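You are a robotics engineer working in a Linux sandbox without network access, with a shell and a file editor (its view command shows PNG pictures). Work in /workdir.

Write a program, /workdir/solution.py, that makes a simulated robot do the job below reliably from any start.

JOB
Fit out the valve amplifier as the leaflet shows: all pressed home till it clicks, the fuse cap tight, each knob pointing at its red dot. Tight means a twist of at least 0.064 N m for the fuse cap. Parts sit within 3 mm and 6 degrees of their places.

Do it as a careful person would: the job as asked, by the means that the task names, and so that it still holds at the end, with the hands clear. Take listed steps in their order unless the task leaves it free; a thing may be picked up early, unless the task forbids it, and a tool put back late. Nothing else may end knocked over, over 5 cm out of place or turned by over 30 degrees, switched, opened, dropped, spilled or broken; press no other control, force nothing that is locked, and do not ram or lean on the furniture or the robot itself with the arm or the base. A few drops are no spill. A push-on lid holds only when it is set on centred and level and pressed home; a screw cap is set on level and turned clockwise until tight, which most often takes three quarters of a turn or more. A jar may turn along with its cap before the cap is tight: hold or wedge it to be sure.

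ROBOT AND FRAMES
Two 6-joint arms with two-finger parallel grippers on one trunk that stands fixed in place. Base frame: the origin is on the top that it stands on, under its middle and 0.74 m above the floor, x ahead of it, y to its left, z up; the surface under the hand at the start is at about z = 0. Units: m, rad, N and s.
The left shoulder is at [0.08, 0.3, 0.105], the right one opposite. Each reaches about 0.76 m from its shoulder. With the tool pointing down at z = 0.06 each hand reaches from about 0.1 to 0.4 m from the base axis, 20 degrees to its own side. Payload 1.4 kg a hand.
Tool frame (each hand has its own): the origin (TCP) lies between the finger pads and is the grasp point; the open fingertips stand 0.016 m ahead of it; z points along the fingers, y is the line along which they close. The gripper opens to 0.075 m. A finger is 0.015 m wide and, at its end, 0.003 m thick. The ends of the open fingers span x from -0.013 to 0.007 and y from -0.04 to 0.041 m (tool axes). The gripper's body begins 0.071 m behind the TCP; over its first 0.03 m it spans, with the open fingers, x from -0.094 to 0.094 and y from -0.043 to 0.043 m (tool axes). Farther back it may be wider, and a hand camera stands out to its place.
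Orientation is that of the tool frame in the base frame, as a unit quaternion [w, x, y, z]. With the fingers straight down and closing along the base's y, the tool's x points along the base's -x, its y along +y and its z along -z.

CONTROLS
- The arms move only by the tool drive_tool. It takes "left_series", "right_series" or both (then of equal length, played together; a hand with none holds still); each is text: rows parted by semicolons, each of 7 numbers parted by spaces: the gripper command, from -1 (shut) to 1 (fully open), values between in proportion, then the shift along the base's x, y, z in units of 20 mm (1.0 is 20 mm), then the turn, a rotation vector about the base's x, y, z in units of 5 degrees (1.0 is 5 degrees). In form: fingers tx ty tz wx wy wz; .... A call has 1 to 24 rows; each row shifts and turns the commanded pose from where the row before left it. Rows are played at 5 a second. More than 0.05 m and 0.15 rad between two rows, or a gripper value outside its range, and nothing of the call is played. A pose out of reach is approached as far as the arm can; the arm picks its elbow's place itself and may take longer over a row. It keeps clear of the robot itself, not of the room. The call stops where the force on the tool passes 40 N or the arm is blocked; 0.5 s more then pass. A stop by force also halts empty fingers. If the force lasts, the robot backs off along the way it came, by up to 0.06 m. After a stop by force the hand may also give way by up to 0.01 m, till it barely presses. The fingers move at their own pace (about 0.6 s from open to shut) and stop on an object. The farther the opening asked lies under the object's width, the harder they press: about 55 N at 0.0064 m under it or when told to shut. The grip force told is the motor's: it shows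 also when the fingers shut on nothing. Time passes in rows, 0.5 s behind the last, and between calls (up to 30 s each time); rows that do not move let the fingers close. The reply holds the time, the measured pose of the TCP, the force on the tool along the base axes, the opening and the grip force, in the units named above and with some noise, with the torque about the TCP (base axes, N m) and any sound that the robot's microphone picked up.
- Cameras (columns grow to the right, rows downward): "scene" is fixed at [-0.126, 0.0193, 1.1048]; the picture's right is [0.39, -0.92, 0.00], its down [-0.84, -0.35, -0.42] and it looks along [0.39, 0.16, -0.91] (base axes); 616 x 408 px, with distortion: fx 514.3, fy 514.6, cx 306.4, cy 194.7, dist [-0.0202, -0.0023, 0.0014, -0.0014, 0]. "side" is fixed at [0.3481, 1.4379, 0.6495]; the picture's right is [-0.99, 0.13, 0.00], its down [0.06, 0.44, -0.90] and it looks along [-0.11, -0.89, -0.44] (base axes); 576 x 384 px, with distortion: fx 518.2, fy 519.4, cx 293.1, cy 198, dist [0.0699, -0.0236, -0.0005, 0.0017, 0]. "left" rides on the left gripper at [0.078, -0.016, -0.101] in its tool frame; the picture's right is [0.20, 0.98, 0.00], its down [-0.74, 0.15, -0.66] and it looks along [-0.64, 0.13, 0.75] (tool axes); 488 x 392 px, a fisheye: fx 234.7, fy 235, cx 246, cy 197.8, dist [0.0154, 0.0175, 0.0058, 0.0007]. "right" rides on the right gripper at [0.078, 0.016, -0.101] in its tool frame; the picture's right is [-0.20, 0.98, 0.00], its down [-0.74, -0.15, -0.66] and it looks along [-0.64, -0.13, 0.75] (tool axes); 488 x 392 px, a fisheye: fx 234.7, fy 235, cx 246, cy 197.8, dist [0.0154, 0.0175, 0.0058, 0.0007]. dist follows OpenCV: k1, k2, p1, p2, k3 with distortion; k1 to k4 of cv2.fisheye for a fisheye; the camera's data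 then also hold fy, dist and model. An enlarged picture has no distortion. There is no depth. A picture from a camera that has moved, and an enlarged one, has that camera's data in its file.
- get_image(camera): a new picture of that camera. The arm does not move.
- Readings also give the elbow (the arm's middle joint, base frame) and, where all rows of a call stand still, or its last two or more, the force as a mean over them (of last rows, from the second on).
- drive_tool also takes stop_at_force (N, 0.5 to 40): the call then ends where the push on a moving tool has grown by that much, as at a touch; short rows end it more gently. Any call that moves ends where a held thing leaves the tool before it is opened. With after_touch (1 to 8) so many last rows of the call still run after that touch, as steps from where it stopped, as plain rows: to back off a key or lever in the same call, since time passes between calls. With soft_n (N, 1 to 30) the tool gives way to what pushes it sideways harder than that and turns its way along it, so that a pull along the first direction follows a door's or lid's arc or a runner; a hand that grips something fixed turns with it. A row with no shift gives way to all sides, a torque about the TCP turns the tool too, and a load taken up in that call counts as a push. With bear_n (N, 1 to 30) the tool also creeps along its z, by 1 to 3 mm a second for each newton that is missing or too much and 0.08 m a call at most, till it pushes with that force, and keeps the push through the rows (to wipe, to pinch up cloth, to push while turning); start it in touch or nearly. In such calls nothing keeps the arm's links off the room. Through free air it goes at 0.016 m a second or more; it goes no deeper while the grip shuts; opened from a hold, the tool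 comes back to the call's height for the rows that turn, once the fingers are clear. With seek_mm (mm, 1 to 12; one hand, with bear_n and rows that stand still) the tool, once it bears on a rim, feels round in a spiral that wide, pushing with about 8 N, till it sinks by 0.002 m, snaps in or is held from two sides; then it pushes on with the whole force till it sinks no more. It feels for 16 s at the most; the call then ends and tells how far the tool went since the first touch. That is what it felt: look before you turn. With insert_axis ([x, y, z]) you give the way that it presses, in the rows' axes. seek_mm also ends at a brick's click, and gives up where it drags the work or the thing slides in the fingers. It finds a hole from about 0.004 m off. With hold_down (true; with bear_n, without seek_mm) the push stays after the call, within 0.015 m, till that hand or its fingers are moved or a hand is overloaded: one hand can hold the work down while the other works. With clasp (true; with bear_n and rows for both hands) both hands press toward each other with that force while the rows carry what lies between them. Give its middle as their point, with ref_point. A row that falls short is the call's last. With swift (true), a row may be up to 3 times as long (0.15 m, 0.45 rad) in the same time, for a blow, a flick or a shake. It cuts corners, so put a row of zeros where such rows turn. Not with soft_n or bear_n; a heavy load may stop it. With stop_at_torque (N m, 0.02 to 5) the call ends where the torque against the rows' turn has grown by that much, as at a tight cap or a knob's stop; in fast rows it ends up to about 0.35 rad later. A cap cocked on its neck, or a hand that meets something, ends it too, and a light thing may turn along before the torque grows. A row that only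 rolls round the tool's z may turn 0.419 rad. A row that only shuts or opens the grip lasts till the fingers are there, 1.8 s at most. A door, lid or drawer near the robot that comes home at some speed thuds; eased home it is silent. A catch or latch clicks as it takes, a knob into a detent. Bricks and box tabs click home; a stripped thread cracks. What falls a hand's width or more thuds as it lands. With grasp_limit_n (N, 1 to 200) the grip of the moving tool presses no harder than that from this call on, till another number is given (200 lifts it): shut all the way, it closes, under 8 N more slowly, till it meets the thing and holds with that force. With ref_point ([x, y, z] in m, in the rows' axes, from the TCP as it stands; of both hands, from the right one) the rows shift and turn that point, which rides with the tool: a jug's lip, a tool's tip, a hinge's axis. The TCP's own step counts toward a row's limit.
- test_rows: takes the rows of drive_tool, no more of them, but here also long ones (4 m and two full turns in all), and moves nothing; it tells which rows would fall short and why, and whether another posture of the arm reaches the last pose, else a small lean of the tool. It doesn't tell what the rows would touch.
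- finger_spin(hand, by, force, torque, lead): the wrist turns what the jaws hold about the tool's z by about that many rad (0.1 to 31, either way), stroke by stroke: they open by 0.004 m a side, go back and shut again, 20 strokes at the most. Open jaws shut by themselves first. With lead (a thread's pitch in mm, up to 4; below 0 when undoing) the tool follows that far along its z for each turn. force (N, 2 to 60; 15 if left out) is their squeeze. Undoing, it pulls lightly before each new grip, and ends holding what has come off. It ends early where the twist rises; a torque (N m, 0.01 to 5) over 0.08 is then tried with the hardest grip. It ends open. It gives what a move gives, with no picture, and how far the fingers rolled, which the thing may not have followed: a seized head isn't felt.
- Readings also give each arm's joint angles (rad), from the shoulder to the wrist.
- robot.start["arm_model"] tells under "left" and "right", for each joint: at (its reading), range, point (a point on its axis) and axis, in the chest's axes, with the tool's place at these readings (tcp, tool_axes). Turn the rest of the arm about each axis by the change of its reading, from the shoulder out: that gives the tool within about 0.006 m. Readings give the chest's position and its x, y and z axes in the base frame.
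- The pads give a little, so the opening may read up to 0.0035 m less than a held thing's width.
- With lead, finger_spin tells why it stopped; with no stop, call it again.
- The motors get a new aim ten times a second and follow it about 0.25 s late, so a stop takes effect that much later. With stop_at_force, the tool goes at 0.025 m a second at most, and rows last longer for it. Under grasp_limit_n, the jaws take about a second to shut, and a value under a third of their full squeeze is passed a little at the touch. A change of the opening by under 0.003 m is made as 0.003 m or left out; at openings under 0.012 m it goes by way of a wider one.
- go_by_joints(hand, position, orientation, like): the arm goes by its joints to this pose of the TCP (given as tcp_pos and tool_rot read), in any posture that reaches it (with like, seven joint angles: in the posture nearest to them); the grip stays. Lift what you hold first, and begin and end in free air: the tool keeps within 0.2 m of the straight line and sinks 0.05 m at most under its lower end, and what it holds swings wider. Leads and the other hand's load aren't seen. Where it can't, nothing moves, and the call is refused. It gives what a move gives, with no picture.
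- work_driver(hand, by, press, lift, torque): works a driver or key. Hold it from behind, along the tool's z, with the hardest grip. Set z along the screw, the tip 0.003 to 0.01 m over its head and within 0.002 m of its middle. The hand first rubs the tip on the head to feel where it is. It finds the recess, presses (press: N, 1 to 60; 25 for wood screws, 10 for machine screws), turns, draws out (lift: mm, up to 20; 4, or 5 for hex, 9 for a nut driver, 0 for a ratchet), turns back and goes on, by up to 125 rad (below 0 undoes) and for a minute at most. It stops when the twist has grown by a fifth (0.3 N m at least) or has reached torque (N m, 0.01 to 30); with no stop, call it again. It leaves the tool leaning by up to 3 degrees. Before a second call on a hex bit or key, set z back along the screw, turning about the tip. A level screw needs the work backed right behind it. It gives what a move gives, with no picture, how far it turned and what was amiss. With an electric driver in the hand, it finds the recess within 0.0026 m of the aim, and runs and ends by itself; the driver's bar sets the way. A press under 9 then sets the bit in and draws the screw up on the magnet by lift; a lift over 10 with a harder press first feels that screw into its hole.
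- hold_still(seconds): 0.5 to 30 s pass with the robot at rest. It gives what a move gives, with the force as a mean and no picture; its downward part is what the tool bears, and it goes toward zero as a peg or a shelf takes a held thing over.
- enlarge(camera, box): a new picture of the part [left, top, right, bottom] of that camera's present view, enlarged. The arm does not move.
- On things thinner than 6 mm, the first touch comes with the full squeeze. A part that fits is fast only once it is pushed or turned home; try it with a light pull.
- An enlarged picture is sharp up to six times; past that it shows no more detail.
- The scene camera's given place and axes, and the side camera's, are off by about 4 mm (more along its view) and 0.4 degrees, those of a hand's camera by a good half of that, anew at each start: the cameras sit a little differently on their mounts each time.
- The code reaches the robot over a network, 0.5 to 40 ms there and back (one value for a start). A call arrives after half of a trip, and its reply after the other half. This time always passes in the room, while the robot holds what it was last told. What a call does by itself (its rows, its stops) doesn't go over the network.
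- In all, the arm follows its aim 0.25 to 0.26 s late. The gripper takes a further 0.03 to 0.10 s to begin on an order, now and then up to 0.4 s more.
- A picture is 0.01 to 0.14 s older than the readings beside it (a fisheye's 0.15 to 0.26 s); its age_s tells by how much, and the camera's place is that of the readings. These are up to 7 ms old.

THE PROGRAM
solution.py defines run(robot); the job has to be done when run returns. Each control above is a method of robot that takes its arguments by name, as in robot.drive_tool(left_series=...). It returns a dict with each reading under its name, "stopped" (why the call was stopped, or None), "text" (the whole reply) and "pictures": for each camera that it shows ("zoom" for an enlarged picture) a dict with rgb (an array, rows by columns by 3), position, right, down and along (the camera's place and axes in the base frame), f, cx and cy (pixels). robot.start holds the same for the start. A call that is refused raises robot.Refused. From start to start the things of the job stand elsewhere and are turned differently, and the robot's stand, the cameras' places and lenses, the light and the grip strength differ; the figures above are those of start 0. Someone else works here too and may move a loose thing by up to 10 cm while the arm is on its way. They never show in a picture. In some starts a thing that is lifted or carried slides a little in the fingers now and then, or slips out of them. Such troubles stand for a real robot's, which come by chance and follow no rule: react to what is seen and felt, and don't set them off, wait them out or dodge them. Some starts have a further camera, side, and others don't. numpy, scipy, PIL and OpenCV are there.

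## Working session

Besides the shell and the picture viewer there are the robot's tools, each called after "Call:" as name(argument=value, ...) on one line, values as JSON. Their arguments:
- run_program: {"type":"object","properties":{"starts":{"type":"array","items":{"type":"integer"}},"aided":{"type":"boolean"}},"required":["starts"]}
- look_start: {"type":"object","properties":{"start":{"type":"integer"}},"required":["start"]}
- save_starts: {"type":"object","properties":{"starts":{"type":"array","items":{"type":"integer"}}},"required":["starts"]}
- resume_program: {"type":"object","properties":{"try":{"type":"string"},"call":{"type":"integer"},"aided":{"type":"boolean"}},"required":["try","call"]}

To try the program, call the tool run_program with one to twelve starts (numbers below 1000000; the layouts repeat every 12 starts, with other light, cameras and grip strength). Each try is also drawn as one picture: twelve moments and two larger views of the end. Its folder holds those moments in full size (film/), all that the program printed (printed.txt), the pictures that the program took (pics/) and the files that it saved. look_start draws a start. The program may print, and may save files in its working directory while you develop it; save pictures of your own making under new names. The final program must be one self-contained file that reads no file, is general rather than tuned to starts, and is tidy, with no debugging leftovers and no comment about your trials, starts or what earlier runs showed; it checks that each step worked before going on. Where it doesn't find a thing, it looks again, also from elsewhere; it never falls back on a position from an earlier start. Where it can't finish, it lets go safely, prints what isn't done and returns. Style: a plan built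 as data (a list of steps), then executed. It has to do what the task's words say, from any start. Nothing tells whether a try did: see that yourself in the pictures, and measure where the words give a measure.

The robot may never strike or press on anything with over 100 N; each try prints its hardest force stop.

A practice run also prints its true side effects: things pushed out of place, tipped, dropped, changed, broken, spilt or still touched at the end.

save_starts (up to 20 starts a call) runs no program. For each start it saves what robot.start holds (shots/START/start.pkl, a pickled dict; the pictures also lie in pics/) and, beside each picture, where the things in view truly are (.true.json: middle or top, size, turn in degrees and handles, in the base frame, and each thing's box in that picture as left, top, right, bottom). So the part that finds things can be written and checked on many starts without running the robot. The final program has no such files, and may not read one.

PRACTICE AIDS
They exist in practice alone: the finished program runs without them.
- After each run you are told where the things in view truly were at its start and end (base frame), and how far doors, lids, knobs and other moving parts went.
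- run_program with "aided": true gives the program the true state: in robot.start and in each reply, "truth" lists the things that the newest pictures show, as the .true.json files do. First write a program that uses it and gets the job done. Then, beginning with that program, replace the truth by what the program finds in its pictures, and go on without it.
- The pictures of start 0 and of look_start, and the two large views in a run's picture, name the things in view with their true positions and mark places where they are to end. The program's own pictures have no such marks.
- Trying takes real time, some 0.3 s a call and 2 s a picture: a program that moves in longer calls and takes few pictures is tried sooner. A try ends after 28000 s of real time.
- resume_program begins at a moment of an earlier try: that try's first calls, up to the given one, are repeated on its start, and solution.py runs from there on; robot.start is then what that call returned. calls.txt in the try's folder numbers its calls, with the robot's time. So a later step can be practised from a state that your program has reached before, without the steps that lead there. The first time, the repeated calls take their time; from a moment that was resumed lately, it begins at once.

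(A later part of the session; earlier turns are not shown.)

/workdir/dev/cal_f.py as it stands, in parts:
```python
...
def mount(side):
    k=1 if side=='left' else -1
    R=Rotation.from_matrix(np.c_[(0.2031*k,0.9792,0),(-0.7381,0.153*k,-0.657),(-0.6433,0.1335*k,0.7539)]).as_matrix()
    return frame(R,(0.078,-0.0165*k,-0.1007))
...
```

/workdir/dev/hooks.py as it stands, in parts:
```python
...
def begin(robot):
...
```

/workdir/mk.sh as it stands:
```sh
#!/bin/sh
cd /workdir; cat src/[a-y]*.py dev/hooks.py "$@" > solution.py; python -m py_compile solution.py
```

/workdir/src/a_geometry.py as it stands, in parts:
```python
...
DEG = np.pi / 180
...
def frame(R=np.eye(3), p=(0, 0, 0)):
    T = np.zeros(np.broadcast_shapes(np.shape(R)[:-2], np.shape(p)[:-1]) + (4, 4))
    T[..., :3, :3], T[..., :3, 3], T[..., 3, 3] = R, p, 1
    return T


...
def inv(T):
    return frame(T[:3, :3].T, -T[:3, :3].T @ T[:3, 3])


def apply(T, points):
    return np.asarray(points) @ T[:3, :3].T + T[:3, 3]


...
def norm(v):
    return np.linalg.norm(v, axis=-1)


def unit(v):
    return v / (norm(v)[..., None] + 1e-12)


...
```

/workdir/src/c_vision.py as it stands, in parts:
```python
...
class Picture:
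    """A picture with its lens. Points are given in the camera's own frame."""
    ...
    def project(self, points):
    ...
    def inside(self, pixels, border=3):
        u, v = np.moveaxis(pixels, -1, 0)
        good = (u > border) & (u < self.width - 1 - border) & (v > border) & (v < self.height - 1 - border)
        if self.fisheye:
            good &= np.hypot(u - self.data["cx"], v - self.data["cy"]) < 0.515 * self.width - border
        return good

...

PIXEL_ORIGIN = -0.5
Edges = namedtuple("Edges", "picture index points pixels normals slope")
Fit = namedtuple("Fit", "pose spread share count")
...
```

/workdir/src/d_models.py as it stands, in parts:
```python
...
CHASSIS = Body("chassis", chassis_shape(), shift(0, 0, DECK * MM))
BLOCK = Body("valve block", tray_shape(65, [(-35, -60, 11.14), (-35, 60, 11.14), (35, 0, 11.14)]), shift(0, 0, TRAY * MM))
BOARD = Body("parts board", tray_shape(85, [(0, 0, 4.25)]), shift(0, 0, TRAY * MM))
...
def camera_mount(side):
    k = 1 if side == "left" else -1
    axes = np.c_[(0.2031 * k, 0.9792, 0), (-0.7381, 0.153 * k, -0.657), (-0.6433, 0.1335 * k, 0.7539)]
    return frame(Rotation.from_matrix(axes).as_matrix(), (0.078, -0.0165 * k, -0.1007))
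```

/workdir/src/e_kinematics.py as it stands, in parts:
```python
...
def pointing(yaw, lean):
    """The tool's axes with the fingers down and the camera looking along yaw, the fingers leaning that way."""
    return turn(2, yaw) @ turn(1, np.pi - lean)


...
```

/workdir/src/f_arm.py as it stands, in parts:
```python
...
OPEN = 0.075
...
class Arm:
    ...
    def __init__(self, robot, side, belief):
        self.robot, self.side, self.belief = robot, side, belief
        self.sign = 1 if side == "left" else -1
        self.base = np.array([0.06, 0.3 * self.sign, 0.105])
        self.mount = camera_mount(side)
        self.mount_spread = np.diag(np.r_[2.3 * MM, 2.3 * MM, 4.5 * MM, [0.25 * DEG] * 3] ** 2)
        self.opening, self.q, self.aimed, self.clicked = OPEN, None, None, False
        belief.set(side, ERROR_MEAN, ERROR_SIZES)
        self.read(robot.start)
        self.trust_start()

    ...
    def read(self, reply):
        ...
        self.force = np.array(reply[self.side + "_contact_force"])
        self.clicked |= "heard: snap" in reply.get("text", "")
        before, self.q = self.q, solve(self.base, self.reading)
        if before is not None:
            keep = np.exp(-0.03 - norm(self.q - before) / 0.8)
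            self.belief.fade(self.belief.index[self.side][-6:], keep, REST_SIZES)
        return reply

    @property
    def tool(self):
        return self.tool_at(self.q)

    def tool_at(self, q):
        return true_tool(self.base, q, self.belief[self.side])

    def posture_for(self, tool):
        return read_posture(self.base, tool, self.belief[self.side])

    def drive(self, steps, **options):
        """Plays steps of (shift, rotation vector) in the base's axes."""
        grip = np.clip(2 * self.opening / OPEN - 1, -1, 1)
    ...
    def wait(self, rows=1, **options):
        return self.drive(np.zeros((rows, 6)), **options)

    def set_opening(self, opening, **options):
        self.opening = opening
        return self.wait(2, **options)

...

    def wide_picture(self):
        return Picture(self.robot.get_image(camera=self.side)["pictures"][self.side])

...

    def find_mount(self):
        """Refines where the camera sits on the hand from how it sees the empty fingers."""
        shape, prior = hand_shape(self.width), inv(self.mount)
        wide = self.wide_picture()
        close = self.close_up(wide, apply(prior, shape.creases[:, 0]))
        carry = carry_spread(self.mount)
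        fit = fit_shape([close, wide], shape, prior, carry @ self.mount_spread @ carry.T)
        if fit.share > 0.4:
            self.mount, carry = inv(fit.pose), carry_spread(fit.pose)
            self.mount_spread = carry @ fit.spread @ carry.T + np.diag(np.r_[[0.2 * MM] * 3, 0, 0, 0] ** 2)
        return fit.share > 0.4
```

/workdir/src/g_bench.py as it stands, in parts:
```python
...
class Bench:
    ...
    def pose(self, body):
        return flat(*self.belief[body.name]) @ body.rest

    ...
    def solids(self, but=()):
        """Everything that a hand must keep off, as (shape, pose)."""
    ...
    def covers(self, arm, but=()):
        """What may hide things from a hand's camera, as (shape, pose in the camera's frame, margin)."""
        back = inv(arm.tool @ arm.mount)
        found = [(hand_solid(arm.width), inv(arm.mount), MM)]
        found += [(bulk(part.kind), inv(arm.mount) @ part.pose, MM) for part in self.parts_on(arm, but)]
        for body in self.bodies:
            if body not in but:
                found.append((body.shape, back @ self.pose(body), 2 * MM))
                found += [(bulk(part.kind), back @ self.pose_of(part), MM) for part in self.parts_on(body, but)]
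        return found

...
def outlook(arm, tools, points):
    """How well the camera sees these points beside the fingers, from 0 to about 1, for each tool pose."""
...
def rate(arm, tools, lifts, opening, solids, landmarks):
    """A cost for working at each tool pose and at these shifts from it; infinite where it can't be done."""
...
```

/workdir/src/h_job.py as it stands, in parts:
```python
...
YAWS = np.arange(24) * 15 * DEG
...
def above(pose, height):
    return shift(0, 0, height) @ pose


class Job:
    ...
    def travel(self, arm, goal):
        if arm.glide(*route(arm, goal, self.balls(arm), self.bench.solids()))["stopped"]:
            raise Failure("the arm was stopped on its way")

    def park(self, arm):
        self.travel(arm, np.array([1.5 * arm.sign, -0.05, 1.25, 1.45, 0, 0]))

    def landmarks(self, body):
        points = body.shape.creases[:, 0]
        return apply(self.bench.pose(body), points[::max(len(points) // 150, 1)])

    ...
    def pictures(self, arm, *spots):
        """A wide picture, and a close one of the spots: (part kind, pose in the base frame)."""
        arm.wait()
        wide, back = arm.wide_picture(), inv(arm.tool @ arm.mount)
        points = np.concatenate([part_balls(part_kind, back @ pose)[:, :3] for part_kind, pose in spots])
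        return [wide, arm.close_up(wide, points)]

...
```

View /tmp/a.png

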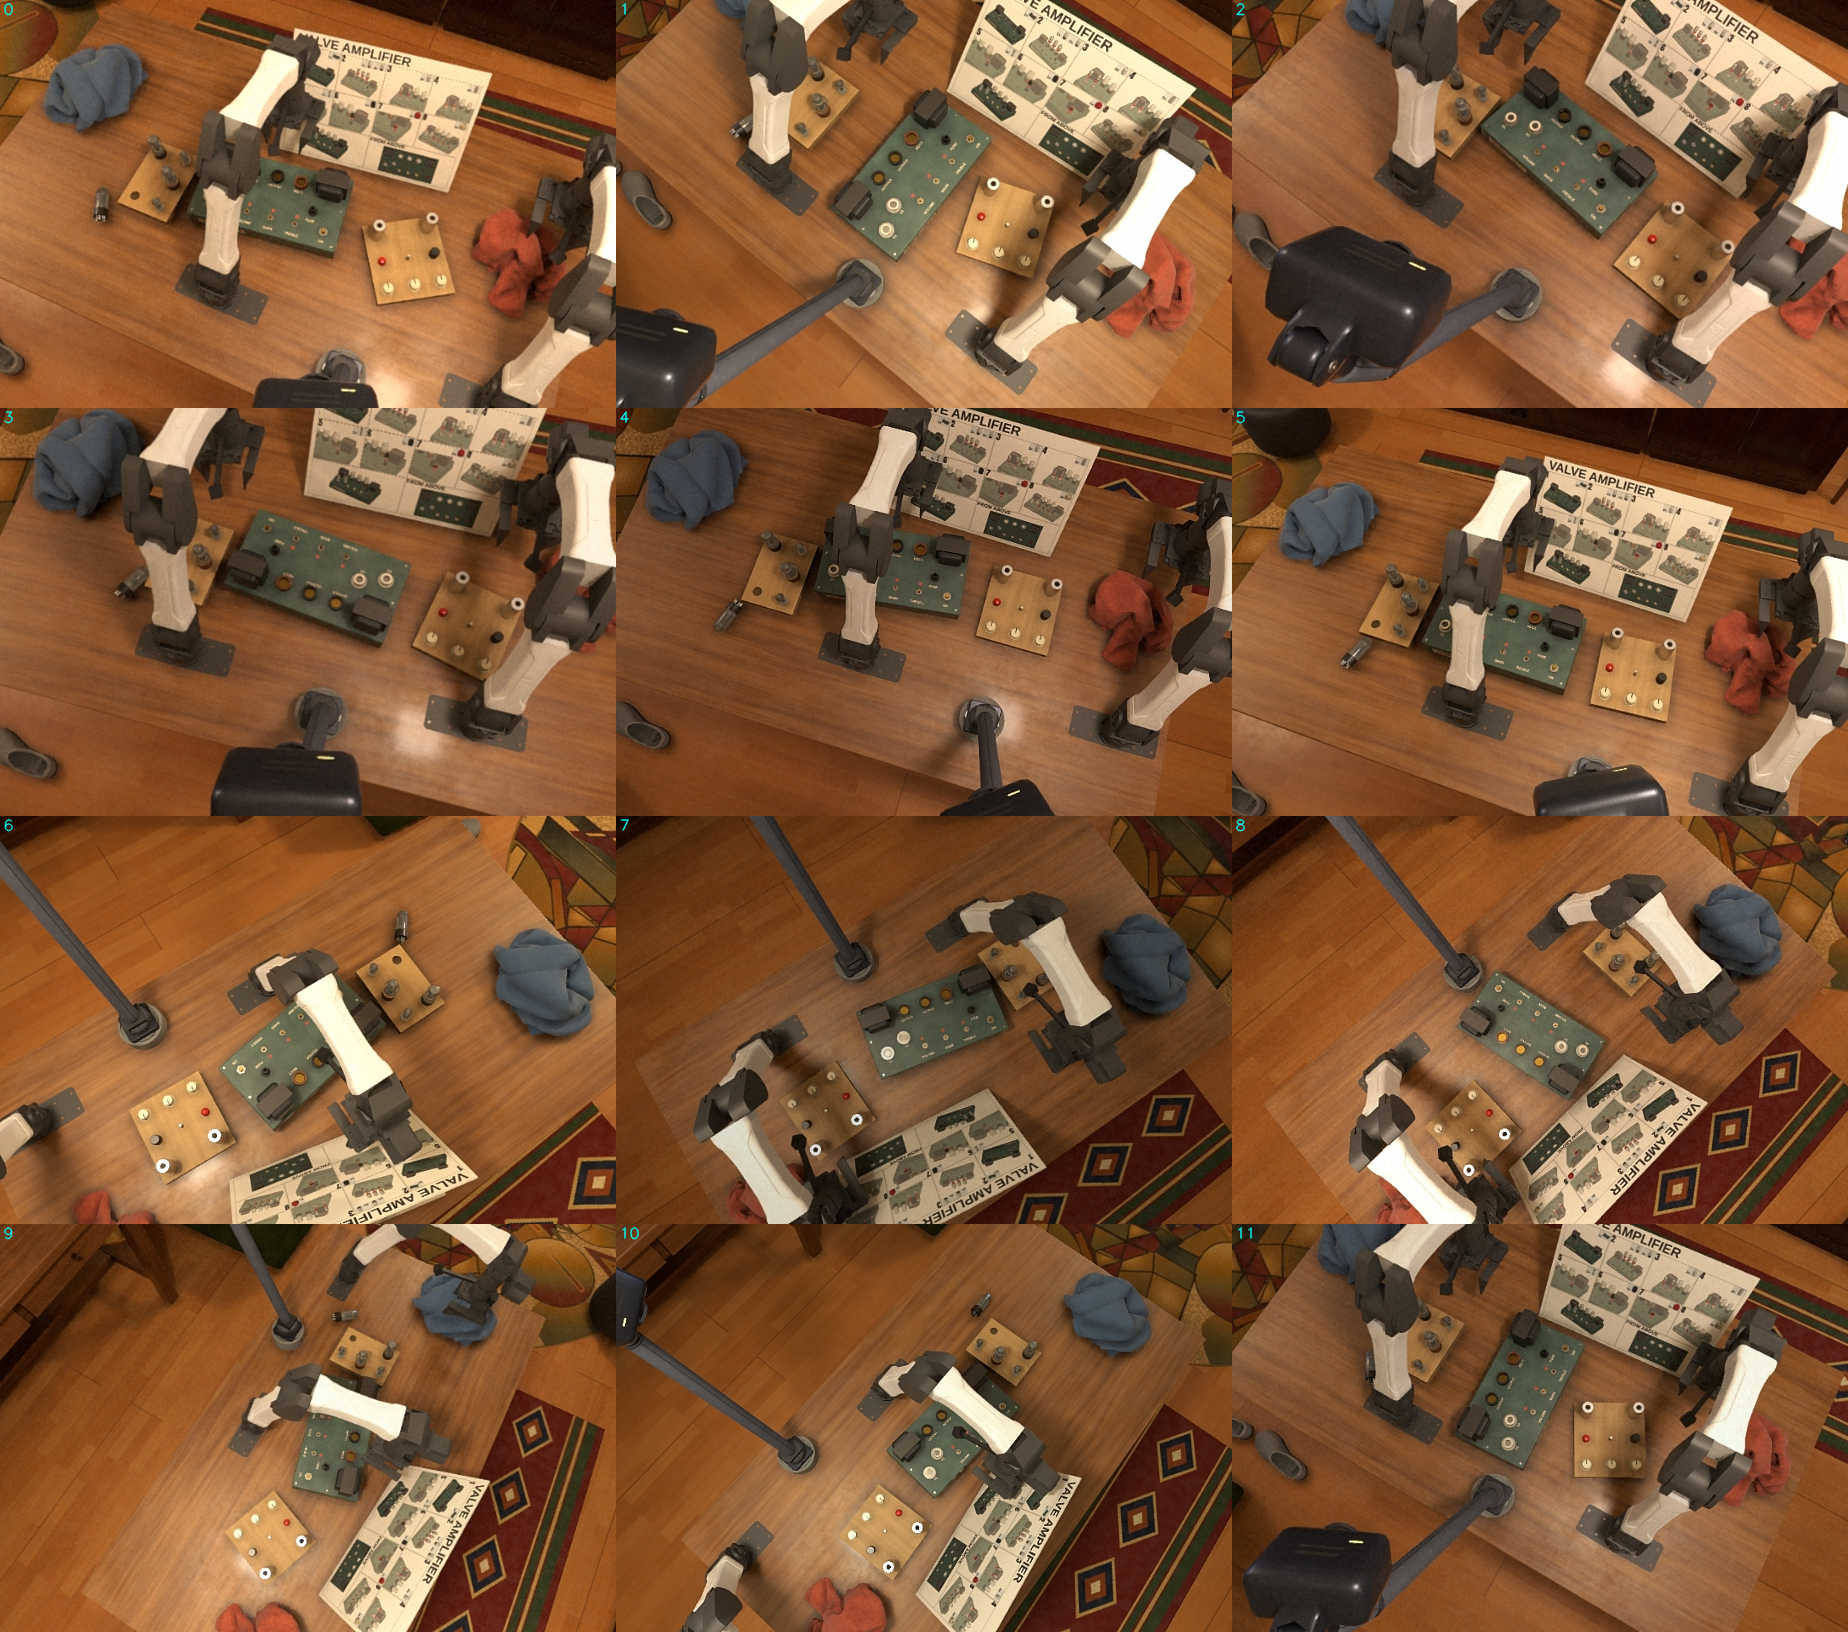

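```bash
cd /workdir && python - <<'E'
import re
p='src/c_vision.py'; s=open(p).read()
s=s.replace('''PIXEL_ORIGIN = -0.5
Edges''','''class Camera:
    def __init__(self, robot, name):
        self.robot, self.name = robot, name

    def wide(self):
        return Picture(self.robot.get_image(camera=self.name)["pictures"][self.name])

    def close_up(self, wide, points):
        """An enlarged picture of the part of the view that holds these points (camera's frame)."""
        pixels = wide.project(points)
        low, high = pixels.min(0), pixels.max(0)
        half = np.clip((high - low).max() / 2 + 8, 40, 100)
        middle = np.clip((low + high) / 2, half + 1, np.array([wide.width, wide.height]) - half - 1)
        box = [int(v) for v in (*middle - half, *middle + half)]
        return Picture(self.robot.enlarge(camera=self.name, box=box)["pictures"]["zoom"])


PIXEL_ORIGIN = -0.5
Edges''')
open(p,'w').write(s)
p='src/f_arm.py'; s=open(p).read()
a=s.index('    def wide_picture(self):'); b=s.index('    def find_mount')
s=s[:a]+s[b:]
s=s.replace('''        wide = self.wide_picture()
        close = self.close_up(wide,''','''        wide = self.camera.wide()
        close = self.camera.close_up(wide,''')
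s=s.replace("        self.mount = camera_mount(side)\n","        self.camera, self.mount = Camera(robot, side), camera_mount(side)\n")
s=s.replace('''    def tool_at(self, q):''','''    @property
    def eye(self):
        return self.tool @ self.mount

    def tool_at(self, q):''')
open(p,'w').write(s)
p='src/h_job.py'; s=open(p).read()
s=s.replace("arm.wide_picture(), inv(arm.tool @ arm.mount)","arm.camera.wide(), inv(arm.eye)").replace("arm.close_up(","arm.camera.close_up(")
s=s.replace('''    def landmarks(self, body):''','''    def vantage(self, spot):
        """An arm and its posture for looking down on a spot from well above."""
        options = []
        for arm in self.arms:
            R = pointing(YAWS[:, None], np.array([-30, -15, 0, 15]) * DEG).reshape(-1, 3, 3)
            sight = unit(arm.mount[:3, :3] @ (0, 0.3, 1))
            tools = np.concatenate([frame(R, spot - R @ (arm.mount[:3, 3] + sight * far)) for far in (0.29, 0.33)])
            cost = rate(arm, tools, [np.zeros(3)], OPEN, self.bench.solids(), spot[None])
            cost += 3 * (1 + tools[:, 2, :3] @ sight) + norm(spot - arm.base)
            options.append((cost.min(), arm, arm.posture_for(tools[np.argmin(cost)])))
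        cost, arm, posture = min(options, key=lambda option: option[0])
        return (arm, posture) if np.isfinite(cost) else (None, None)

    def landmarks(self, body):''')
open(p,'w').write(s)
p='src/g_bench.py'; s=open(p).read()
s=s.replace("back = inv(arm.tool @ arm.mount)","back = inv(arm.eye)")
open(p,'w').write(s)
E
cat > dev/x7.py <<'E'
def run(robot):
    global VERB
    VERB=True; D=[]
    def keep(tag,pic,pose=None,**k):
        d={kk:v for kk,v in pic.data.items() if kk!='rgb'}
        d['jpg']=cv2.imencode('.jpg',pic.rgb,[cv2.IMWRITE_JPEG_QUALITY,97,cv2.IMWRITE_JPEG_SAMPLING_FACTOR,cv2.IMWRITE_JPEG_SAMPLING_FACTOR_444])[1]
        D.append(dict(tag=tag,pic=d,pose=pic.pose if pose is None else pose,truth=SPY.last_truth,**k))
    try:
        job=begin(robot); b=job.bench
        for a in job.arms: a.set_opening(OPEN)
        print(list(robot.start['pictures']))
        for name in ('scene','side'):
            if name not in robot.start['pictures']: continue
            cam=Camera(SPY,name); w=cam.wide(); keep(name,w,places={x.name:b.belief[x.name].copy() for x in b.bodies},leaflet=b.fixtures[-1][1],all=SPY.truth+SPY.last_truth)
            for body in b.bodies:
                keep(name+' '+body.name,cam.close_up(w,apply(inv(w.pose),job.landmarks(body))))
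        spots=[b.pose(BLOCK)[:3,3]+0.13*np.array([np.cos(a),np.sin(a),0]) for a in np.radians([135,225,45])]+[b.pose(BOARD)[:3,3],b.pose(CHASSIS)[:3,3]]
        for k,spot in enumerate(spots):
            arm,q=job.vantage(spot)
            if arm is None: print('no vantage',k); continue
            for a in job.arms:
                if a is not arm and abs(a.q[0]-1.5*a.sign)>0.1: job.park(a)
            job.travel(arm,q); arm.wait(); w=arm.camera.wide()
            print('spot',k,spot,arm.side,q)
            for body in b.bodies:
                if outlook(arm,arm.tool[None],job.landmarks(body))[0]>0.5: print('  ',body.name,b.sight(arm,body,[w]))
            keep(f'hand {k}',w,arm.eye,mount=arm.mount,width=arm.width,places={x.name:b.belief[x.name].copy() for x in b.bodies},spot=spot)
            for t in job.lying:
                p=apply(inv(arm.eye),np.array(t['centre'])+0.06*np.r_[np.eye(3),-np.eye(3)])
                if k<3 and w.inside(w.project(p)).all(): keep(f'hand {k} lying',arm.camera.close_up(w,p),arm.eye)
            if k==3: keep('hand 3 board',arm.camera.close_up(w,apply(inv(arm.eye),job.landmarks(BOARD))),arm.eye)
    except Failure as e: print('FAIL',e)
    finally: pickle.dump(D,open('data.pkl','wb'))
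    print(' '*1500)
E
./mk.sh dev/x7.py
```

```text
(no output)
```

Call:
run_program(starts=[24,25,26,27,28,29,30,43,32,33,34,35], aided=true)

```text
start 24: the program ran to its end; ended at 71 s after 59 calls; force stops 0; side effects: none; picture: runs/020_start24/film.png
truly, at the start (base frame, m): valve amplifier chassis middle [0.293, 0.282, 0.057], turned -83.0 degrees; ceramic fuse middle [0.286, -0.048, 0.024], turned -59.0 degrees; output valve middle [0.137, 0.647, 0.015], turned -55.0 degrees; output valve middle [0.305, 0.585, 0.052], turned -90.0 degrees; rectifier valve middle [0.245, 0.515, 0.056], turned -90.0 degrees; preamp valve middle [0.18, 0.515, 0.042], turned -90.0 degrees; valve shield middle [0.309, 0.034, 0.052], turned -59.0 degrees; preamp valve middle [0.31, 0.515, 0.042], turned -90.0 degrees; valve shield middle [0.369, -0.065, 0.052], turned -59.0 degrees; pointer knob middle [0.203, -0.03, 0.029], turned -59.0 degrees; pointer knob middle [0.233, -0.08, 0.029], turned -59.0 degrees; pointer knob middle [0.263, -0.13, 0.029], turned -59.0 degrees; fuse cap middle [0.316, -0.097, 0.033], turned -59.0 degrees; pilot lens middle [0.256, 0.002, 0.029], turned -59.0 degrees; red band t-shirt middle [0.377, -0.272, 0.037], its own corners (two of the hem, then the upper outer ends) [[0.436, -0.247, 0.001], [0.386, -0.294, 0.001], [0.271, -0.261, 0.006], [0.351, -0.232, 0.001]], the middle of its top edge [0.363, -0.254, 0.073], 17% lying open; amplifier leaflet middle [0.556, 0.133, 0.133], turned -84.0 degrees
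truly, at the end (base frame, m): valve amplifier chassis middle [0.293, 0.282, 0.057], turned -83.0 degrees; ceramic fuse middle [0.286, -0.048, 0.024], turned -59.0 degrees; output valve middle [0.137, 0.647, 0.015], turned -55.0 degrees; output valve middle [0.305, 0.585, 0.052], turned -90.0 degrees; rectifier valve middle [0.245, 0.515, 0.056], turned -90.0 degrees; preamp valve middle [0.18, 0.515, 0.042], turned -90.0 degrees; valve shield middle [0.309, 0.034, 0.052], turned -59.0 degrees; preamp valve middle [0.31, 0.515, 0.042], turned -90.0 degrees; valve shield middle [0.369, -0.065, 0.052], turned -59.0 degrees; pointer knob middle [0.203, -0.03, 0.029], turned -59.0 degrees; pointer knob middle [0.233, -0.08, 0.029], turned -59.0 degrees; pointer knob middle [0.263, -0.13, 0.029], turned -59.0 degrees; fuse cap middle [0.316, -0.097, 0.033], turned -59.0 degrees; pilot lens middle [0.256, 0.002, 0.029], turned -59.0 degrees; amplifier leaflet middle [0.556, 0.133, 0.133], turned -84.0 degrees; amplifier parts board middle [0.286, -0.048, 0.01], turned -59.0 degrees
mount call 21 share 0.59 n 280 step [-0.  0.  0.] [-0.1 -0.   0. ] 0.1s
right mount [-0.3 -0.9 -0.1]
['scene', 'right', 'left', 'side']
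spot 0 [0.15 0.64 0.02] left [ 1.28  0.18  1.69  1.27 -0.54  1.54]
spot 1 [0.15 0.46 0.02] left [ 1.06 -0.2   2.08  1.27  0.51 -1.55]
     fit#4 sight call 40 share 0.52 n 1647 step [-3.8 -4.5 -3.3] [ 1.1  1.3 -1.8] 0.6s
   chassis True
     fit#5 sight call 40 share 0.40 n 280 step [-2.7 -1.2 -0. ] [-0.   0.  -0.4] 0.1s
   parts board True
     fit#6 sight call 40 share 0.35 n 901 step [-0.4  0.   0.6] [0.1 0.1 0.2] 0.3s
   valve block True
spot 2 [0.34 0.64 0.02] left [ 0.89  0.49  1.28  1.28 -0.53  1.72]
     fit#7 sight call 46 share 0.54 n 378 step [-3.  -0.8  0.9] [ 0.1  0.4 -0.3] 0.2s
   valve block True
spot 3 [ 0.29 -0.05  0.02] right [ 0.87  0.14  1.75  1.3   0.51 -1.47]
spot 4 [0.29 0.28 0.06] left [-0.05 -0.04  1.8   1.34  0.52 -1.59]
     fit#8 sight call 59 share 0.51 n 824 step [ 5.2 -2.   3.9] [-0.5 -0.4  0.2] 0.2s
   parts board True

start 25: the program ran to its end; ended at 66 s after 59 calls; force stops 0; side effects: none; picture: runs/020_start25/film.png
truly, at the start (base frame, m): valve amplifier chassis middle [0.251, 0.059, 0.057], turned 0.0 degrees; ceramic fuse middle [0.29, -0.169, 0.024], turned -71.0 degrees; output valve middle [0.116, 0.435, 0.015], turned -95.0 degrees; output valve middle [0.305, 0.385, 0.052], turned -90.0 degrees; rectifier valve middle [0.245, 0.315, 0.056], turned -90.0 degrees; preamp valve middle [0.18, 0.315, 0.042], turned -90.0 degrees; valve shield middle [0.329, -0.094, 0.052], turned -71.0 degrees; preamp valve middle [0.31, 0.315, 0.042], turned -90.0 degrees; valve shield middle [0.367, -0.203, 0.052], turned -71.0 degrees; pointer knob middle [0.212, -0.134, 0.029], turned -71.0 degrees; pointer knob middle [0.231, -0.189, 0.029], turned -71.0 degrees; pointer knob middle [0.25, -0.244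, 0.029], turned -71.0 degrees; fuse cap middle [0.309, -0.223, 0.033], turned -71.0 degrees; pilot lens middle [0.271, -0.114, 0.029], turned -71.0 degrees; valve block middle [0.245, 0.35, 0.01], turned -90.0 degrees; red band t-shirt middle [0.377, -0.473, 0.037], its own corners (two of the hem, then the upper outer ends) [[0.436, -0.447, 0.001], [0.386, -0.494, 0.001], [0.272, -0.461, 0.006], [0.351, -0.432, 0.001]], the middle of its top edge [0.365, -0.459, 0.076], 16% lying open
truly, at the end (base frame, m): valve amplifier chassis middle [0.251, 0.059, 0.057], turned 0.0 degrees; ceramic fuse middle [0.29, -0.169, 0.024], turned -71.0 degrees; output valve middle [0.116, 0.435, 0.015], turned -95.0 degrees; output valve middle [0.305, 0.385, 0.052], turned -90.0 degrees; rectifier valve middle [0.245, 0.315, 0.056], turned -90.0 degrees; preamp valve middle [0.18, 0.315, 0.042], turned -90.0 degrees; valve shield middle [0.329, -0.094, 0.052], turned -71.0 degrees; preamp valve middle [0.31, 0.315, 0.042], turned -90.0 degrees; valve shield middle [0.367, -0.203, 0.052], turned -71.0 degrees; pointer knob middle [0.212, -0.134, 0.029], turned -71.0 degrees; pointer knob middle [0.231, -0.189, 0.029], turned -71.0 degrees; pointer knob middle [0.25, -0.244, 0.029], turned -71.0 degrees; fuse cap middle [0.309, -0.223, 0.033], turned -71.0 degrees; pilot lens middle [0.271, -0.114, 0.029], turned -71.0 degrees; amplifier parts board middle [0.29, -0.169, 0.01], turned -71.0 degrees; red band t-shirt middle [0.377, -0.473, 0.037], its own corners (two of the hem, then the upper outer ends) [[0.436, -0.447, 0.001], [0.386, -0.494, 0.001], [0.272, -0.461, 0.006], [0.351, -0.432, 0.001]], the middle of its top edge [0.365, -0.459, 0.076], 16% lying open

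['scene', 'right', 'left', 'side']
spot 0 [0.15 0.44 0.02] left [ 1.03 -0.28  2.14  1.27  0.51 -1.59]
     fit#4 sight call 34 share 0.52 n 693 step [-3.4  6.4 -1.7] [ 0.7 -2.8 -0.8] 0.3s
   chassis True
     fit#5 sight call 34 share 0.46 n 1161 step [-1.3 -1.3  1.7] [-0.   0.3 -0.1] 0.4s
   valve block True
spot 1 [0.15 0.26 0.02] left [-0.32 -0.6   2.31  1.37  0.56 -1.62]
     fit#6 sight call 39 share 0.56 n 1499 step [ 3.1 -1.9 -0.4] [-0.2  0.1  0.1] 0.3s
   chassis True
spot 2 [0.34 0.44 0.02] left [ 0.46  0.03  1.88  1.25 -0.5   1.52]
spot 3 [ 0.29 -0.17  0.02] right [ 0.5   0.11  1.79  1.26 -0.53  1.54]
     fit#7 sight call 52 share 0.70 n 1238 step [-2.4 15.4 11.2] [ 3.9 -4.1  1.1] 0.4s
   chassis True
spot 4 [0.25 0.06 0.06] left [-0.87  0.22  1.51  1.33  0.56 -1.65]
     fit#8 sight call 59 share 0.65 n 611 step [-0.9 -2.8 -0. ] [ 0.  -0.1 -0.1] 0.2s
   chassis True
     fit#9 sight call 59 share 0.52 n 1221 step [-0.4 -0.2  0.7] [-0.1 -0.2  0.3] 0.3s
   parts board True

start 26: the program ran to its end; ended at 64 s after 52 calls; force stops 0; side effects: none; picture: runs/020_start26/film.png
truly, at the start (base frame, m): valve amplifier chassis middle [0.302, 0.084, 0.057], turned -99.0 degrees; ceramic fuse middle [0.241, -0.215, 0.024], turned -96.0 degrees; output valve middle [0.185, 0.385, 0.052], turned -90.0 degrees; output valve middle [0.305, 0.385, 0.052], turned -90.0 degrees; rectifier valve middle [0.245, 0.315, 0.056], turned -90.0 degrees; preamp valve middle [0.18, 0.315, 0.042], turned -90.0 degrees; valve shield middle [0.308, -0.164, 0.052], turned -96.0 degrees; preamp valve middle [0.31, 0.315, 0.042], turned -90.0 degrees; valve shield middle [0.297, -0.279, 0.052], turned -96.0 degrees; pointer knob middle [0.185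, -0.151, 0.029], turned -96.0 degrees; pointer knob middle [0.179, -0.209, 0.029], turned -96.0 degrees; pointer knob middle [0.173, -0.267, 0.029], turned -96.0 degrees; fuse cap middle [0.235, -0.273, 0.033], turned -96.0 degrees; pilot lens middle [0.247, -0.158, 0.029], turned -96.0 degrees; valve block middle [0.245, 0.35, 0.01], turned -90.0 degrees; red band t-shirt middle [0.377, -0.473, 0.037], its own corners (two of the hem, then the upper outer ends) [[0.436, -0.447, 0.001], [0.386, -0.494, 0.001], [0.272, -0.461, 0.006], [0.351, -0.432, 0.001]], the middle of its top edge [0.365, -0.459, 0.076], 16% lying open
truly, at the end (base frame, m): valve amplifier chassis middle [0.302, 0.084, 0.057], turned -99.0 degrees; ceramic fuse middle [0.241, -0.215, 0.024], turned -96.0 degrees; output valve middle [0.185, 0.385, 0.052], turned -90.0 degrees; output valve middle [0.305, 0.385, 0.052], turned -90.0 degrees; rectifier valve middle [0.245, 0.315, 0.056], turned -90.0 degrees; preamp valve middle [0.18, 0.315, 0.042], turned -90.0 degrees; valve shield middle [0.308, -0.164, 0.052], turned -96.0 degrees; preamp valve middle [0.31, 0.315, 0.042], turned -90.0 degrees; valve shield middle [0.297, -0.279, 0.052], turned -96.0 degrees; pointer knob middle [0.185, -0.151, 0.029], turned -96.0 degrees; pointer knob middle [0.179, -0.209, 0.029], turned -96.0 degrees; pointer knob middle [0.173, -0.267, 0.029], turned -96.0 degrees; fuse cap middle [0.235, -0.273, 0.033], turned -96.0 degrees; pilot lens middle [0.247, -0.158, 0.029], turned -96.0 degrees; amplifier parts board middle [0.241, -0.215, 0.01], turned -96.0 degrees; amplifier leaflet middle [0.554, -0.063, 0.133], turned -96.0 degrees
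_mount call 21 share 0.72 n 208 step [-0.1 -0.1  0.1] [-0.1 -0.1 -0.1] 0.1s
right mount [ 2.   2.  -1.8]
['scene', 'right', 'left', 'side']
spot 0 [0.15 0.44 0.02] left [ 1.04 -0.26  2.13  1.27  0.51 -1.58]
     fit#4 sight call 34 share 0.63 n 763 step [ 9.7 -2.1 -3.6] [-2.2 -1.4 -0.1] 0.4s
   chassis True
     fit#5 sight call 34 share 0.46 n 1544 step [-1.6  1.1  1.8] [-0.2  0.3 -0.5] 0.5s
   valve block True
spot 1 [0.15 0.26 0.02] left [-0.34 -0.51  2.29  1.36  0.5  -1.66]
     fit#6 sight call 37 share 0.63 n 1156 step [-0.3 -0.7 -1.6] [-0.2 -0.1 -0.1] 0.3s
   chassis True
spot 2 [0.34 0.44 0.02] left [ 0.41  0.06  1.86  1.31 -0.56  1.44]
spot 3 [ 0.24 -0.22  0.02] right [ 0.41 -0.12  2.03  1.3  -0.53  1.44]
     fit#7 sight call 46 share 0.76 n 748 step [-6.3  6.4 23.9] [-2.6  4.4 -2.6] 0.3s
   chassis True
spot 4 [0.3  0.08 0.06] left [-0.69  0.34  1.38  1.36  0.5  -1.76]
     fit#8 sight call 52 share 0.60 n 862 step [ 0.2 -1.9  2.4] [ 0.1 -0.6 -0.3] 0.3s
   parts board True

start 27: the program ran to its end; ended at 64 s after 55 calls; force stops 0; side effects: none; picture: runs/020_start27/film.png
truly, at the start (base frame, m): valve amplifier chassis middle [0.269, 0.071, 0.057], turned 82.0 degrees; ceramic fuse middle [0.245, -0.25, 0.024], turned -104.0 degrees; output valve middle [0.17, 0.448, 0.015], turned -110.0 degrees; output valve middle [0.314, 0.376, 0.052], turned -96.0 degrees; rectifier valve middle [0.247, 0.312, 0.056], turned -96.0 degrees; preamp valve middle [0.182, 0.319, 0.042], turned -96.0 degrees; valve shield middle [0.319, -0.208, 0.052], turned -104.0 degrees; preamp valve middle [0.311, 0.306, 0.042], turned -96.0 degrees; valve shield middle [0.292, -0.321, 0.052], turned -104.0 degrees; pointer knob middle [0.199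, -0.179, 0.029], turned -104.0 degrees; pointer knob middle [0.185, -0.235, 0.029], turned -104.0 degrees; pointer knob middle [0.171, -0.292, 0.029], turned -104.0 degrees; fuse cap middle [0.232, -0.306, 0.033], turned -104.0 degrees; pilot lens middle [0.259, -0.193, 0.029], turned -104.0 degrees; valve block middle [0.25, 0.347, 0.01], turned -96.0 degrees; amplifier parts board middle [0.245, -0.25, 0.01], turned -104.0 degrees
truly, at the end (base frame, m): valve amplifier chassis middle [0.269, 0.071, 0.057], turned 82.0 degrees; ceramic fuse middle [0.245, -0.25, 0.024], turned -104.0 degrees; output valve middle [0.17, 0.448, 0.015], turned -110.0 degrees; output valve middle [0.314, 0.376, 0.052], turned -96.0 degrees; rectifier valve middle [0.247, 0.312, 0.056], turned -96.0 degrees; preamp valve middle [0.182, 0.319, 0.042], turned -96.0 degrees; valve shield middle [0.319, -0.208, 0.052], turned -104.0 degrees; preamp valve middle [0.311, 0.306, 0.042], turned -96.0 degrees; valve shield middle [0.292, -0.321, 0.052], turned -104.0 degrees; pointer knob middle [0.199, -0.179, 0.029], turned -104.0 degrees; pointer knob middle [0.185, -0.235, 0.029], turned -104.0 degrees; pointer knob middle [0.171, -0.292, 0.029], turned -104.0 degrees; fuse cap middle [0.232, -0.306, 0.033], turned -104.0 degrees; pilot lens middle [0.259, -0.193, 0.029], turned -104.0 degrees; amplifier parts board middle [0.245, -0.25, 0.01], turned -104.0 degrees; amplifier leaflet middle [0.557, -0.059, 0.133], turned -90.0 degrees
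3.4 -1.5  2.3]
['scene', 'right', 'left', 'side']
spot 0 [0.16 0.44 0.02] left [ 0.96 -0.23  2.11  1.36  0.5  -1.37]
     fit#4 sight call 34 share 0.68 n 452 step [-9.3  1.  12.7] [-2.   1.3 -1.4] 0.3s
   chassis True
     fit#5 sight call 34 share 0.00 n 0 step [0. 0. 0.] [0. 0. 0.] 0.0s
   parts board False
     fit#6 sight call 34 share 0.49 n 1287 step [2.8 0.8 0.8] [ 0.   0.2 -0.3] 0.4s
   valve block True
spot 1 [0.16 0.25 0.02] left [-0.31 -0.52  2.28  1.36  0.56 -1.6 ]
     fit#7 sight call 39 share 0.72 n 1039 step [ 0.3 -1.1 -0.9] [0.3 0.7 0.2] 0.3s
   chassis True
spot 2 [0.34 0.44 0.02] left [ 0.42  0.08  1.83  1.31 -0.5   1.49]
spot 3 [ 0.25 -0.25  0.02] right [ 0.24 -0.16  2.04  1.28 -0.53  1.54]
     fit#8 sight call 49 share 0.76 n 808 step [ -4.5 -10.9 -13.6] [ 4.2  2.7 -3.8] 0.3s
   chassis True
spot 4 [0.27 0.07 0.06] left [-0.76  0.23  1.5   1.28  0.56 -1.81]
     fit#9 sight call 55 share 0.68 n 831 step [ 2.8 -2.4  2.2] [-0.2 -0.8 -0.2] 0.2s
   parts board True

start 28: the program ran to its end; ended at 70 s after 59 calls; force stops 0; side effects: none; picture: runs/020_start28/film.png
truly, at the start (base frame, m): valve amplifier chassis middle [0.277, 0.288, 0.057], turned -83.0 degrees; ceramic fuse middle [0.271, -0.025, 0.024], turned -90.0 degrees; output valve middle [0.06, 0.631, 0.015], turned 80.0 degrees; output valve middle [0.255, 0.585, 0.052], turned -90.0 degrees; rectifier valve middle [0.195, 0.515, 0.056], turned -90.0 degrees; preamp valve middle [0.13, 0.515, 0.042], turned -90.0 degrees; valve shield middle [0.332, 0.034, 0.052], turned -90.0 degrees; preamp valve middle [0.26, 0.515, 0.042], turned -90.0 degrees; valve shield middle [0.333, -0.082, 0.052], turned -90.0 degrees; pointer knob middle [0.208, 0.033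, 0.029], turned -90.0 degrees; pointer knob middle [0.209, -0.025, 0.029], turned -90.0 degrees; pointer knob middle [0.209, -0.083, 0.029], turned -90.0 degrees; fuse cap middle [0.271, -0.083, 0.033], turned -90.0 degrees; pilot lens middle [0.27, 0.033, 0.029], turned -90.0 degrees; red band t-shirt middle [0.327, -0.273, 0.037], its own corners (two of the hem, then the upper outer ends) [[0.386, -0.247, 0.001], [0.336, -0.294, 0.001], [0.222, -0.261, 0.006], [0.301, -0.232, 0.001]], the middle of its top edge [0.315, -0.259, 0.076], 16% lying open; amplifier leaflet middle [0.527, 0.141, 0.133], turned -92.0 degrees
truly, at the end (base frame, m): valve amplifier chassis middle [0.277, 0.288, 0.057], turned -83.0 degrees; ceramic fuse middle [0.271, -0.025, 0.024], turned -90.0 degrees; output valve middle [0.06, 0.631, 0.015], turned 80.0 degrees; output valve middle [0.255, 0.585, 0.052], turned -90.0 degrees; rectifier valve middle [0.195, 0.515, 0.056], turned -90.0 degrees; preamp valve middle [0.13, 0.515, 0.042], turned -90.0 degrees; valve shield middle [0.332, 0.034, 0.052], turned -90.0 degrees; preamp valve middle [0.26, 0.515, 0.042], turned -90.0 degrees; valve shield middle [0.333, -0.082, 0.052], turned -90.0 degrees; pointer knob middle [0.208, 0.033, 0.029], turned -90.0 degrees; pointer knob middle [0.209, -0.025, 0.029], turned -90.0 degrees; pointer knob middle [0.209, -0.083, 0.029], turned -90.0 degrees; fuse cap middle [0.271, -0.083, 0.033], turned -90.0 degrees; pilot lens middle [0.27, 0.033, 0.029], turned -90.0 degrees; amplifier leaflet middle [0.527, 0.141, 0.133], turned -92.0 degrees; amplifier parts board middle [0.271, -0.025, 0.01], turned -90.0 degrees
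  fit#2 find_mount call 17 share 0.69 n 280 step [-2.7 -1.4  4.8] [-0.1 -0.1 -0.2] 0.1s
     fit#3 find_mount call 21 share 0.69 n 208 step [-0.1 -0.   0.2] [-0.  0.  0.] 0.1s
right mount [ 2.8  1.9 -5. ]
['scene', 'right', 'left', 'side']
spot 0 [0.1  0.64 0.02] left [ 1.39  0.18  1.69  1.37 -0.53  1.37]
spot 1 [0.1  0.46 0.02] left [ 1.36 -0.27  2.12  1.32  0.51 -1.51]
     fit#4 sight call 40 share 0.70 n 1639 step [-1.3 -7.9 -8.2] [-2.5  0.2  0. ] 0.5s
   chassis True
     fit#5 sight call 40 share 0.46 n 1327 step [-3.1 -0.1  0.3] [-0.   0.1  0. ] 0.4s
   valve block True
spot 2 [0.29 0.64 0.02] left [ 0.97  0.35  1.48  1.2  -0.56  1.78]
     fit#6 sight call 46 share 0.63 n 520 step [-4.3  2.3 -0.4] [0.1 1.6 0.1] 0.2s
   valve block True
spot 3 [ 0.27 -0.03  0.02] right [ 0.95  0.2   1.71  1.33  0.5  -1.38]
spot 4 [0.28 0.29 0.06] left [ 0.01 -0.13  1.87  1.26  0.46 -1.87]
     fit#7 sight call 59 share 0.70 n 1206 step [ 3.1 -1.5  3.4] [-0.1 -0.9  0.2] 0.3s
   parts board True

start 29: the program ran to its end; ended at 72 s after 59 calls; force stops 0; side effects: none; picture: runs/020_start29/film.png
truly, at the start (base frame, m): valve amplifier chassis middle [0.252, 0.278, 0.057], turned -90.0 degrees; ceramic fuse middle [0.256, -0.031, 0.024], turned -85.0 degrees; output valve middle [0.107, 0.595, 0.015], turned -100.0 degrees; output valve middle [0.305, 0.585, 0.052], turned -90.0 degrees; rectifier valve middle [0.245, 0.515, 0.056], turned -90.0 degrees; preamp valve middle [0.18, 0.515, 0.042], turned -90.0 degrees; valve shield middle [0.313, 0.032, 0.052], turned -85.0 degrees; preamp valve middle [0.31, 0.515, 0.042], turned -90.0 degrees; valve shield middle [0.323, -0.084, 0.052], turned -85.0 degrees; pointer knob middle [0.19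, 0.022, 0.029], turned -85.0 degrees; pointer knob middle [0.194, -0.036, 0.029], turned -85.0 degrees; pointer knob middle [0.199, -0.093, 0.029], turned -85.0 degrees; fuse cap middle [0.261, -0.088, 0.033], turned -85.0 degrees; pilot lens middle [0.252, 0.027, 0.029], turned -85.0 degrees; red band t-shirt middle [0.377, -0.272, 0.037], its own corners (two of the hem, then the upper outer ends) [[0.436, -0.247, 0.001], [0.386, -0.294, 0.001], [0.271, -0.261, 0.006], [0.351, -0.232, 0.001]], the middle of its top edge [0.363, -0.254, 0.073], 17% lying open; amplifier leaflet middle [0.534, 0.087, 0.133], turned -92.0 degrees
truly, at the end (base frame, m): valve amplifier chassis middle [0.252, 0.278, 0.057], turned -90.0 degrees; ceramic fuse middle [0.256, -0.031, 0.024], turned -85.0 degrees; output valve middle [0.107, 0.595, 0.015], turned -100.0 degrees; output valve middle [0.305, 0.585, 0.052], turned -90.0 degrees; rectifier valve middle [0.245, 0.515, 0.056], turned -90.0 degrees; preamp valve middle [0.18, 0.515, 0.042], turned -90.0 degrees; valve shield middle [0.313, 0.032, 0.052], turned -85.0 degrees; preamp valve middle [0.31, 0.515, 0.042], turned -90.0 degrees; valve shield middle [0.323, -0.084, 0.052], turned -85.0 degrees; pointer knob middle [0.19, 0.022, 0.029], turned -85.0 degrees; pointer knob middle [0.194, -0.036, 0.029], turned -85.0 degrees; pointer knob middle [0.199, -0.093, 0.029], turned -85.0 degrees; fuse cap middle [0.261, -0.088, 0.033], turned -85.0 degrees; pilot lens middle [0.252, 0.027, 0.029], turned -85.0 degrees; amplifier parts board middle [0.256, -0.031, 0.01], turned -85.0 degrees; amplifier leaflet middle [0.534, 0.087, 0.133], turned -92.0 degrees
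nt call 21 share 0.67 n 280 step [ 0.1  0.  -0.2] [-0.1 -0.   0. ] 0.1s
right mount [-0.2 -1.3  0.3]
['scene', 'right', 'left', 'side']
spot 0 [0.15 0.64 0.02] left [ 1.27  0.19  1.7   1.26 -0.54  1.53]
spot 1 [0.15 0.46 0.02] left [ 1.08 -0.2   2.09  1.26  0.51 -1.53]
     fit#4 sight call 40 share 0.68 n 1579 step [-1.7 -9.8 -7.6] [ 0.3  2.4 -3.5] 0.5s
   chassis True
     fit#5 sight call 40 share 0.62 n 358 step [ 1.  -0.6 -0. ] [ 0.   0.  -1.3] 0.2s
   parts board True
     fit#6 sight call 40 share 0.47 n 949 step [-0.5 -1.   0.2] [0.  0.  0.3] 0.3s
   valve block True
spot 2 [0.34 0.64 0.02] left [ 0.87  0.49  1.3   1.28 -0.55  1.73]
     fit#7 sight call 46 share 0.63 n 495 step [-2.9 -0.5 -0.1] [-0.1  0.8 -0.2] 0.2s
   valve block True
spot 3 [ 0.26 -0.03  0.02] right [ 0.99  0.14  1.75  1.36  0.5  -1.34]
spot 4 [0.25 0.28 0.06] left [-0.08 -0.19  1.94  1.34  0.5  -1.6 ]
     fit#8 sight call 59 share 0.68 n 908 step [ 3.9 -1.6  5.4] [-0.4 -1.4  0.5] 0.2s
   parts board True

start 30: the program ran to its end; ended at 71 s after 59 calls; force stops 0; side effects: none; picture: runs/020_start30/film.png
truly, at the start (base frame, m): valve amplifier chassis middle [0.245, 0.277, 0.057], turned -80.0 degrees; output valve middle [0.118, 0.65, 0.015], turned 56.0 degrees; output valve middle [0.305, 0.585, 0.052], turned -90.0 degrees; rectifier valve middle [0.245, 0.515, 0.056], turned -90.0 degrees; preamp valve middle [0.18, 0.515, 0.042], turned -90.0 degrees; valve shield middle [0.308, 0.02, 0.052], turned -93.0 degrees; preamp valve middle [0.31, 0.515, 0.042], turned -90.0 degrees; valve shield middle [0.302, -0.096, 0.052], turned -93.0 degrees; pointer knob middle [0.184, 0.026, 0.029], turned -93.0 degrees; pointer knob middle [0.181, -0.032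, 0.029], turned -93.0 degrees; pointer knob middle [0.179, -0.09, 0.029], turned -93.0 degrees; fuse cap middle [0.24, -0.093, 0.033], turned -93.0 degrees; pilot lens middle [0.246, 0.023, 0.029], turned -93.0 degrees; red band t-shirt middle [0.377, -0.272, 0.037], its own corners (two of the hem, then the upper outer ends) [[0.436, -0.247, 0.001], [0.386, -0.294, 0.001], [0.271, -0.261, 0.006], [0.351, -0.232, 0.001]], the middle of its top edge [0.364, -0.256, 0.073], 17% lying open; amplifier leaflet middle [0.533, 0.176, 0.133], turned -103.0 degrees; valve block middle [0.245, 0.55, 0.01], turned -90.0 degrees
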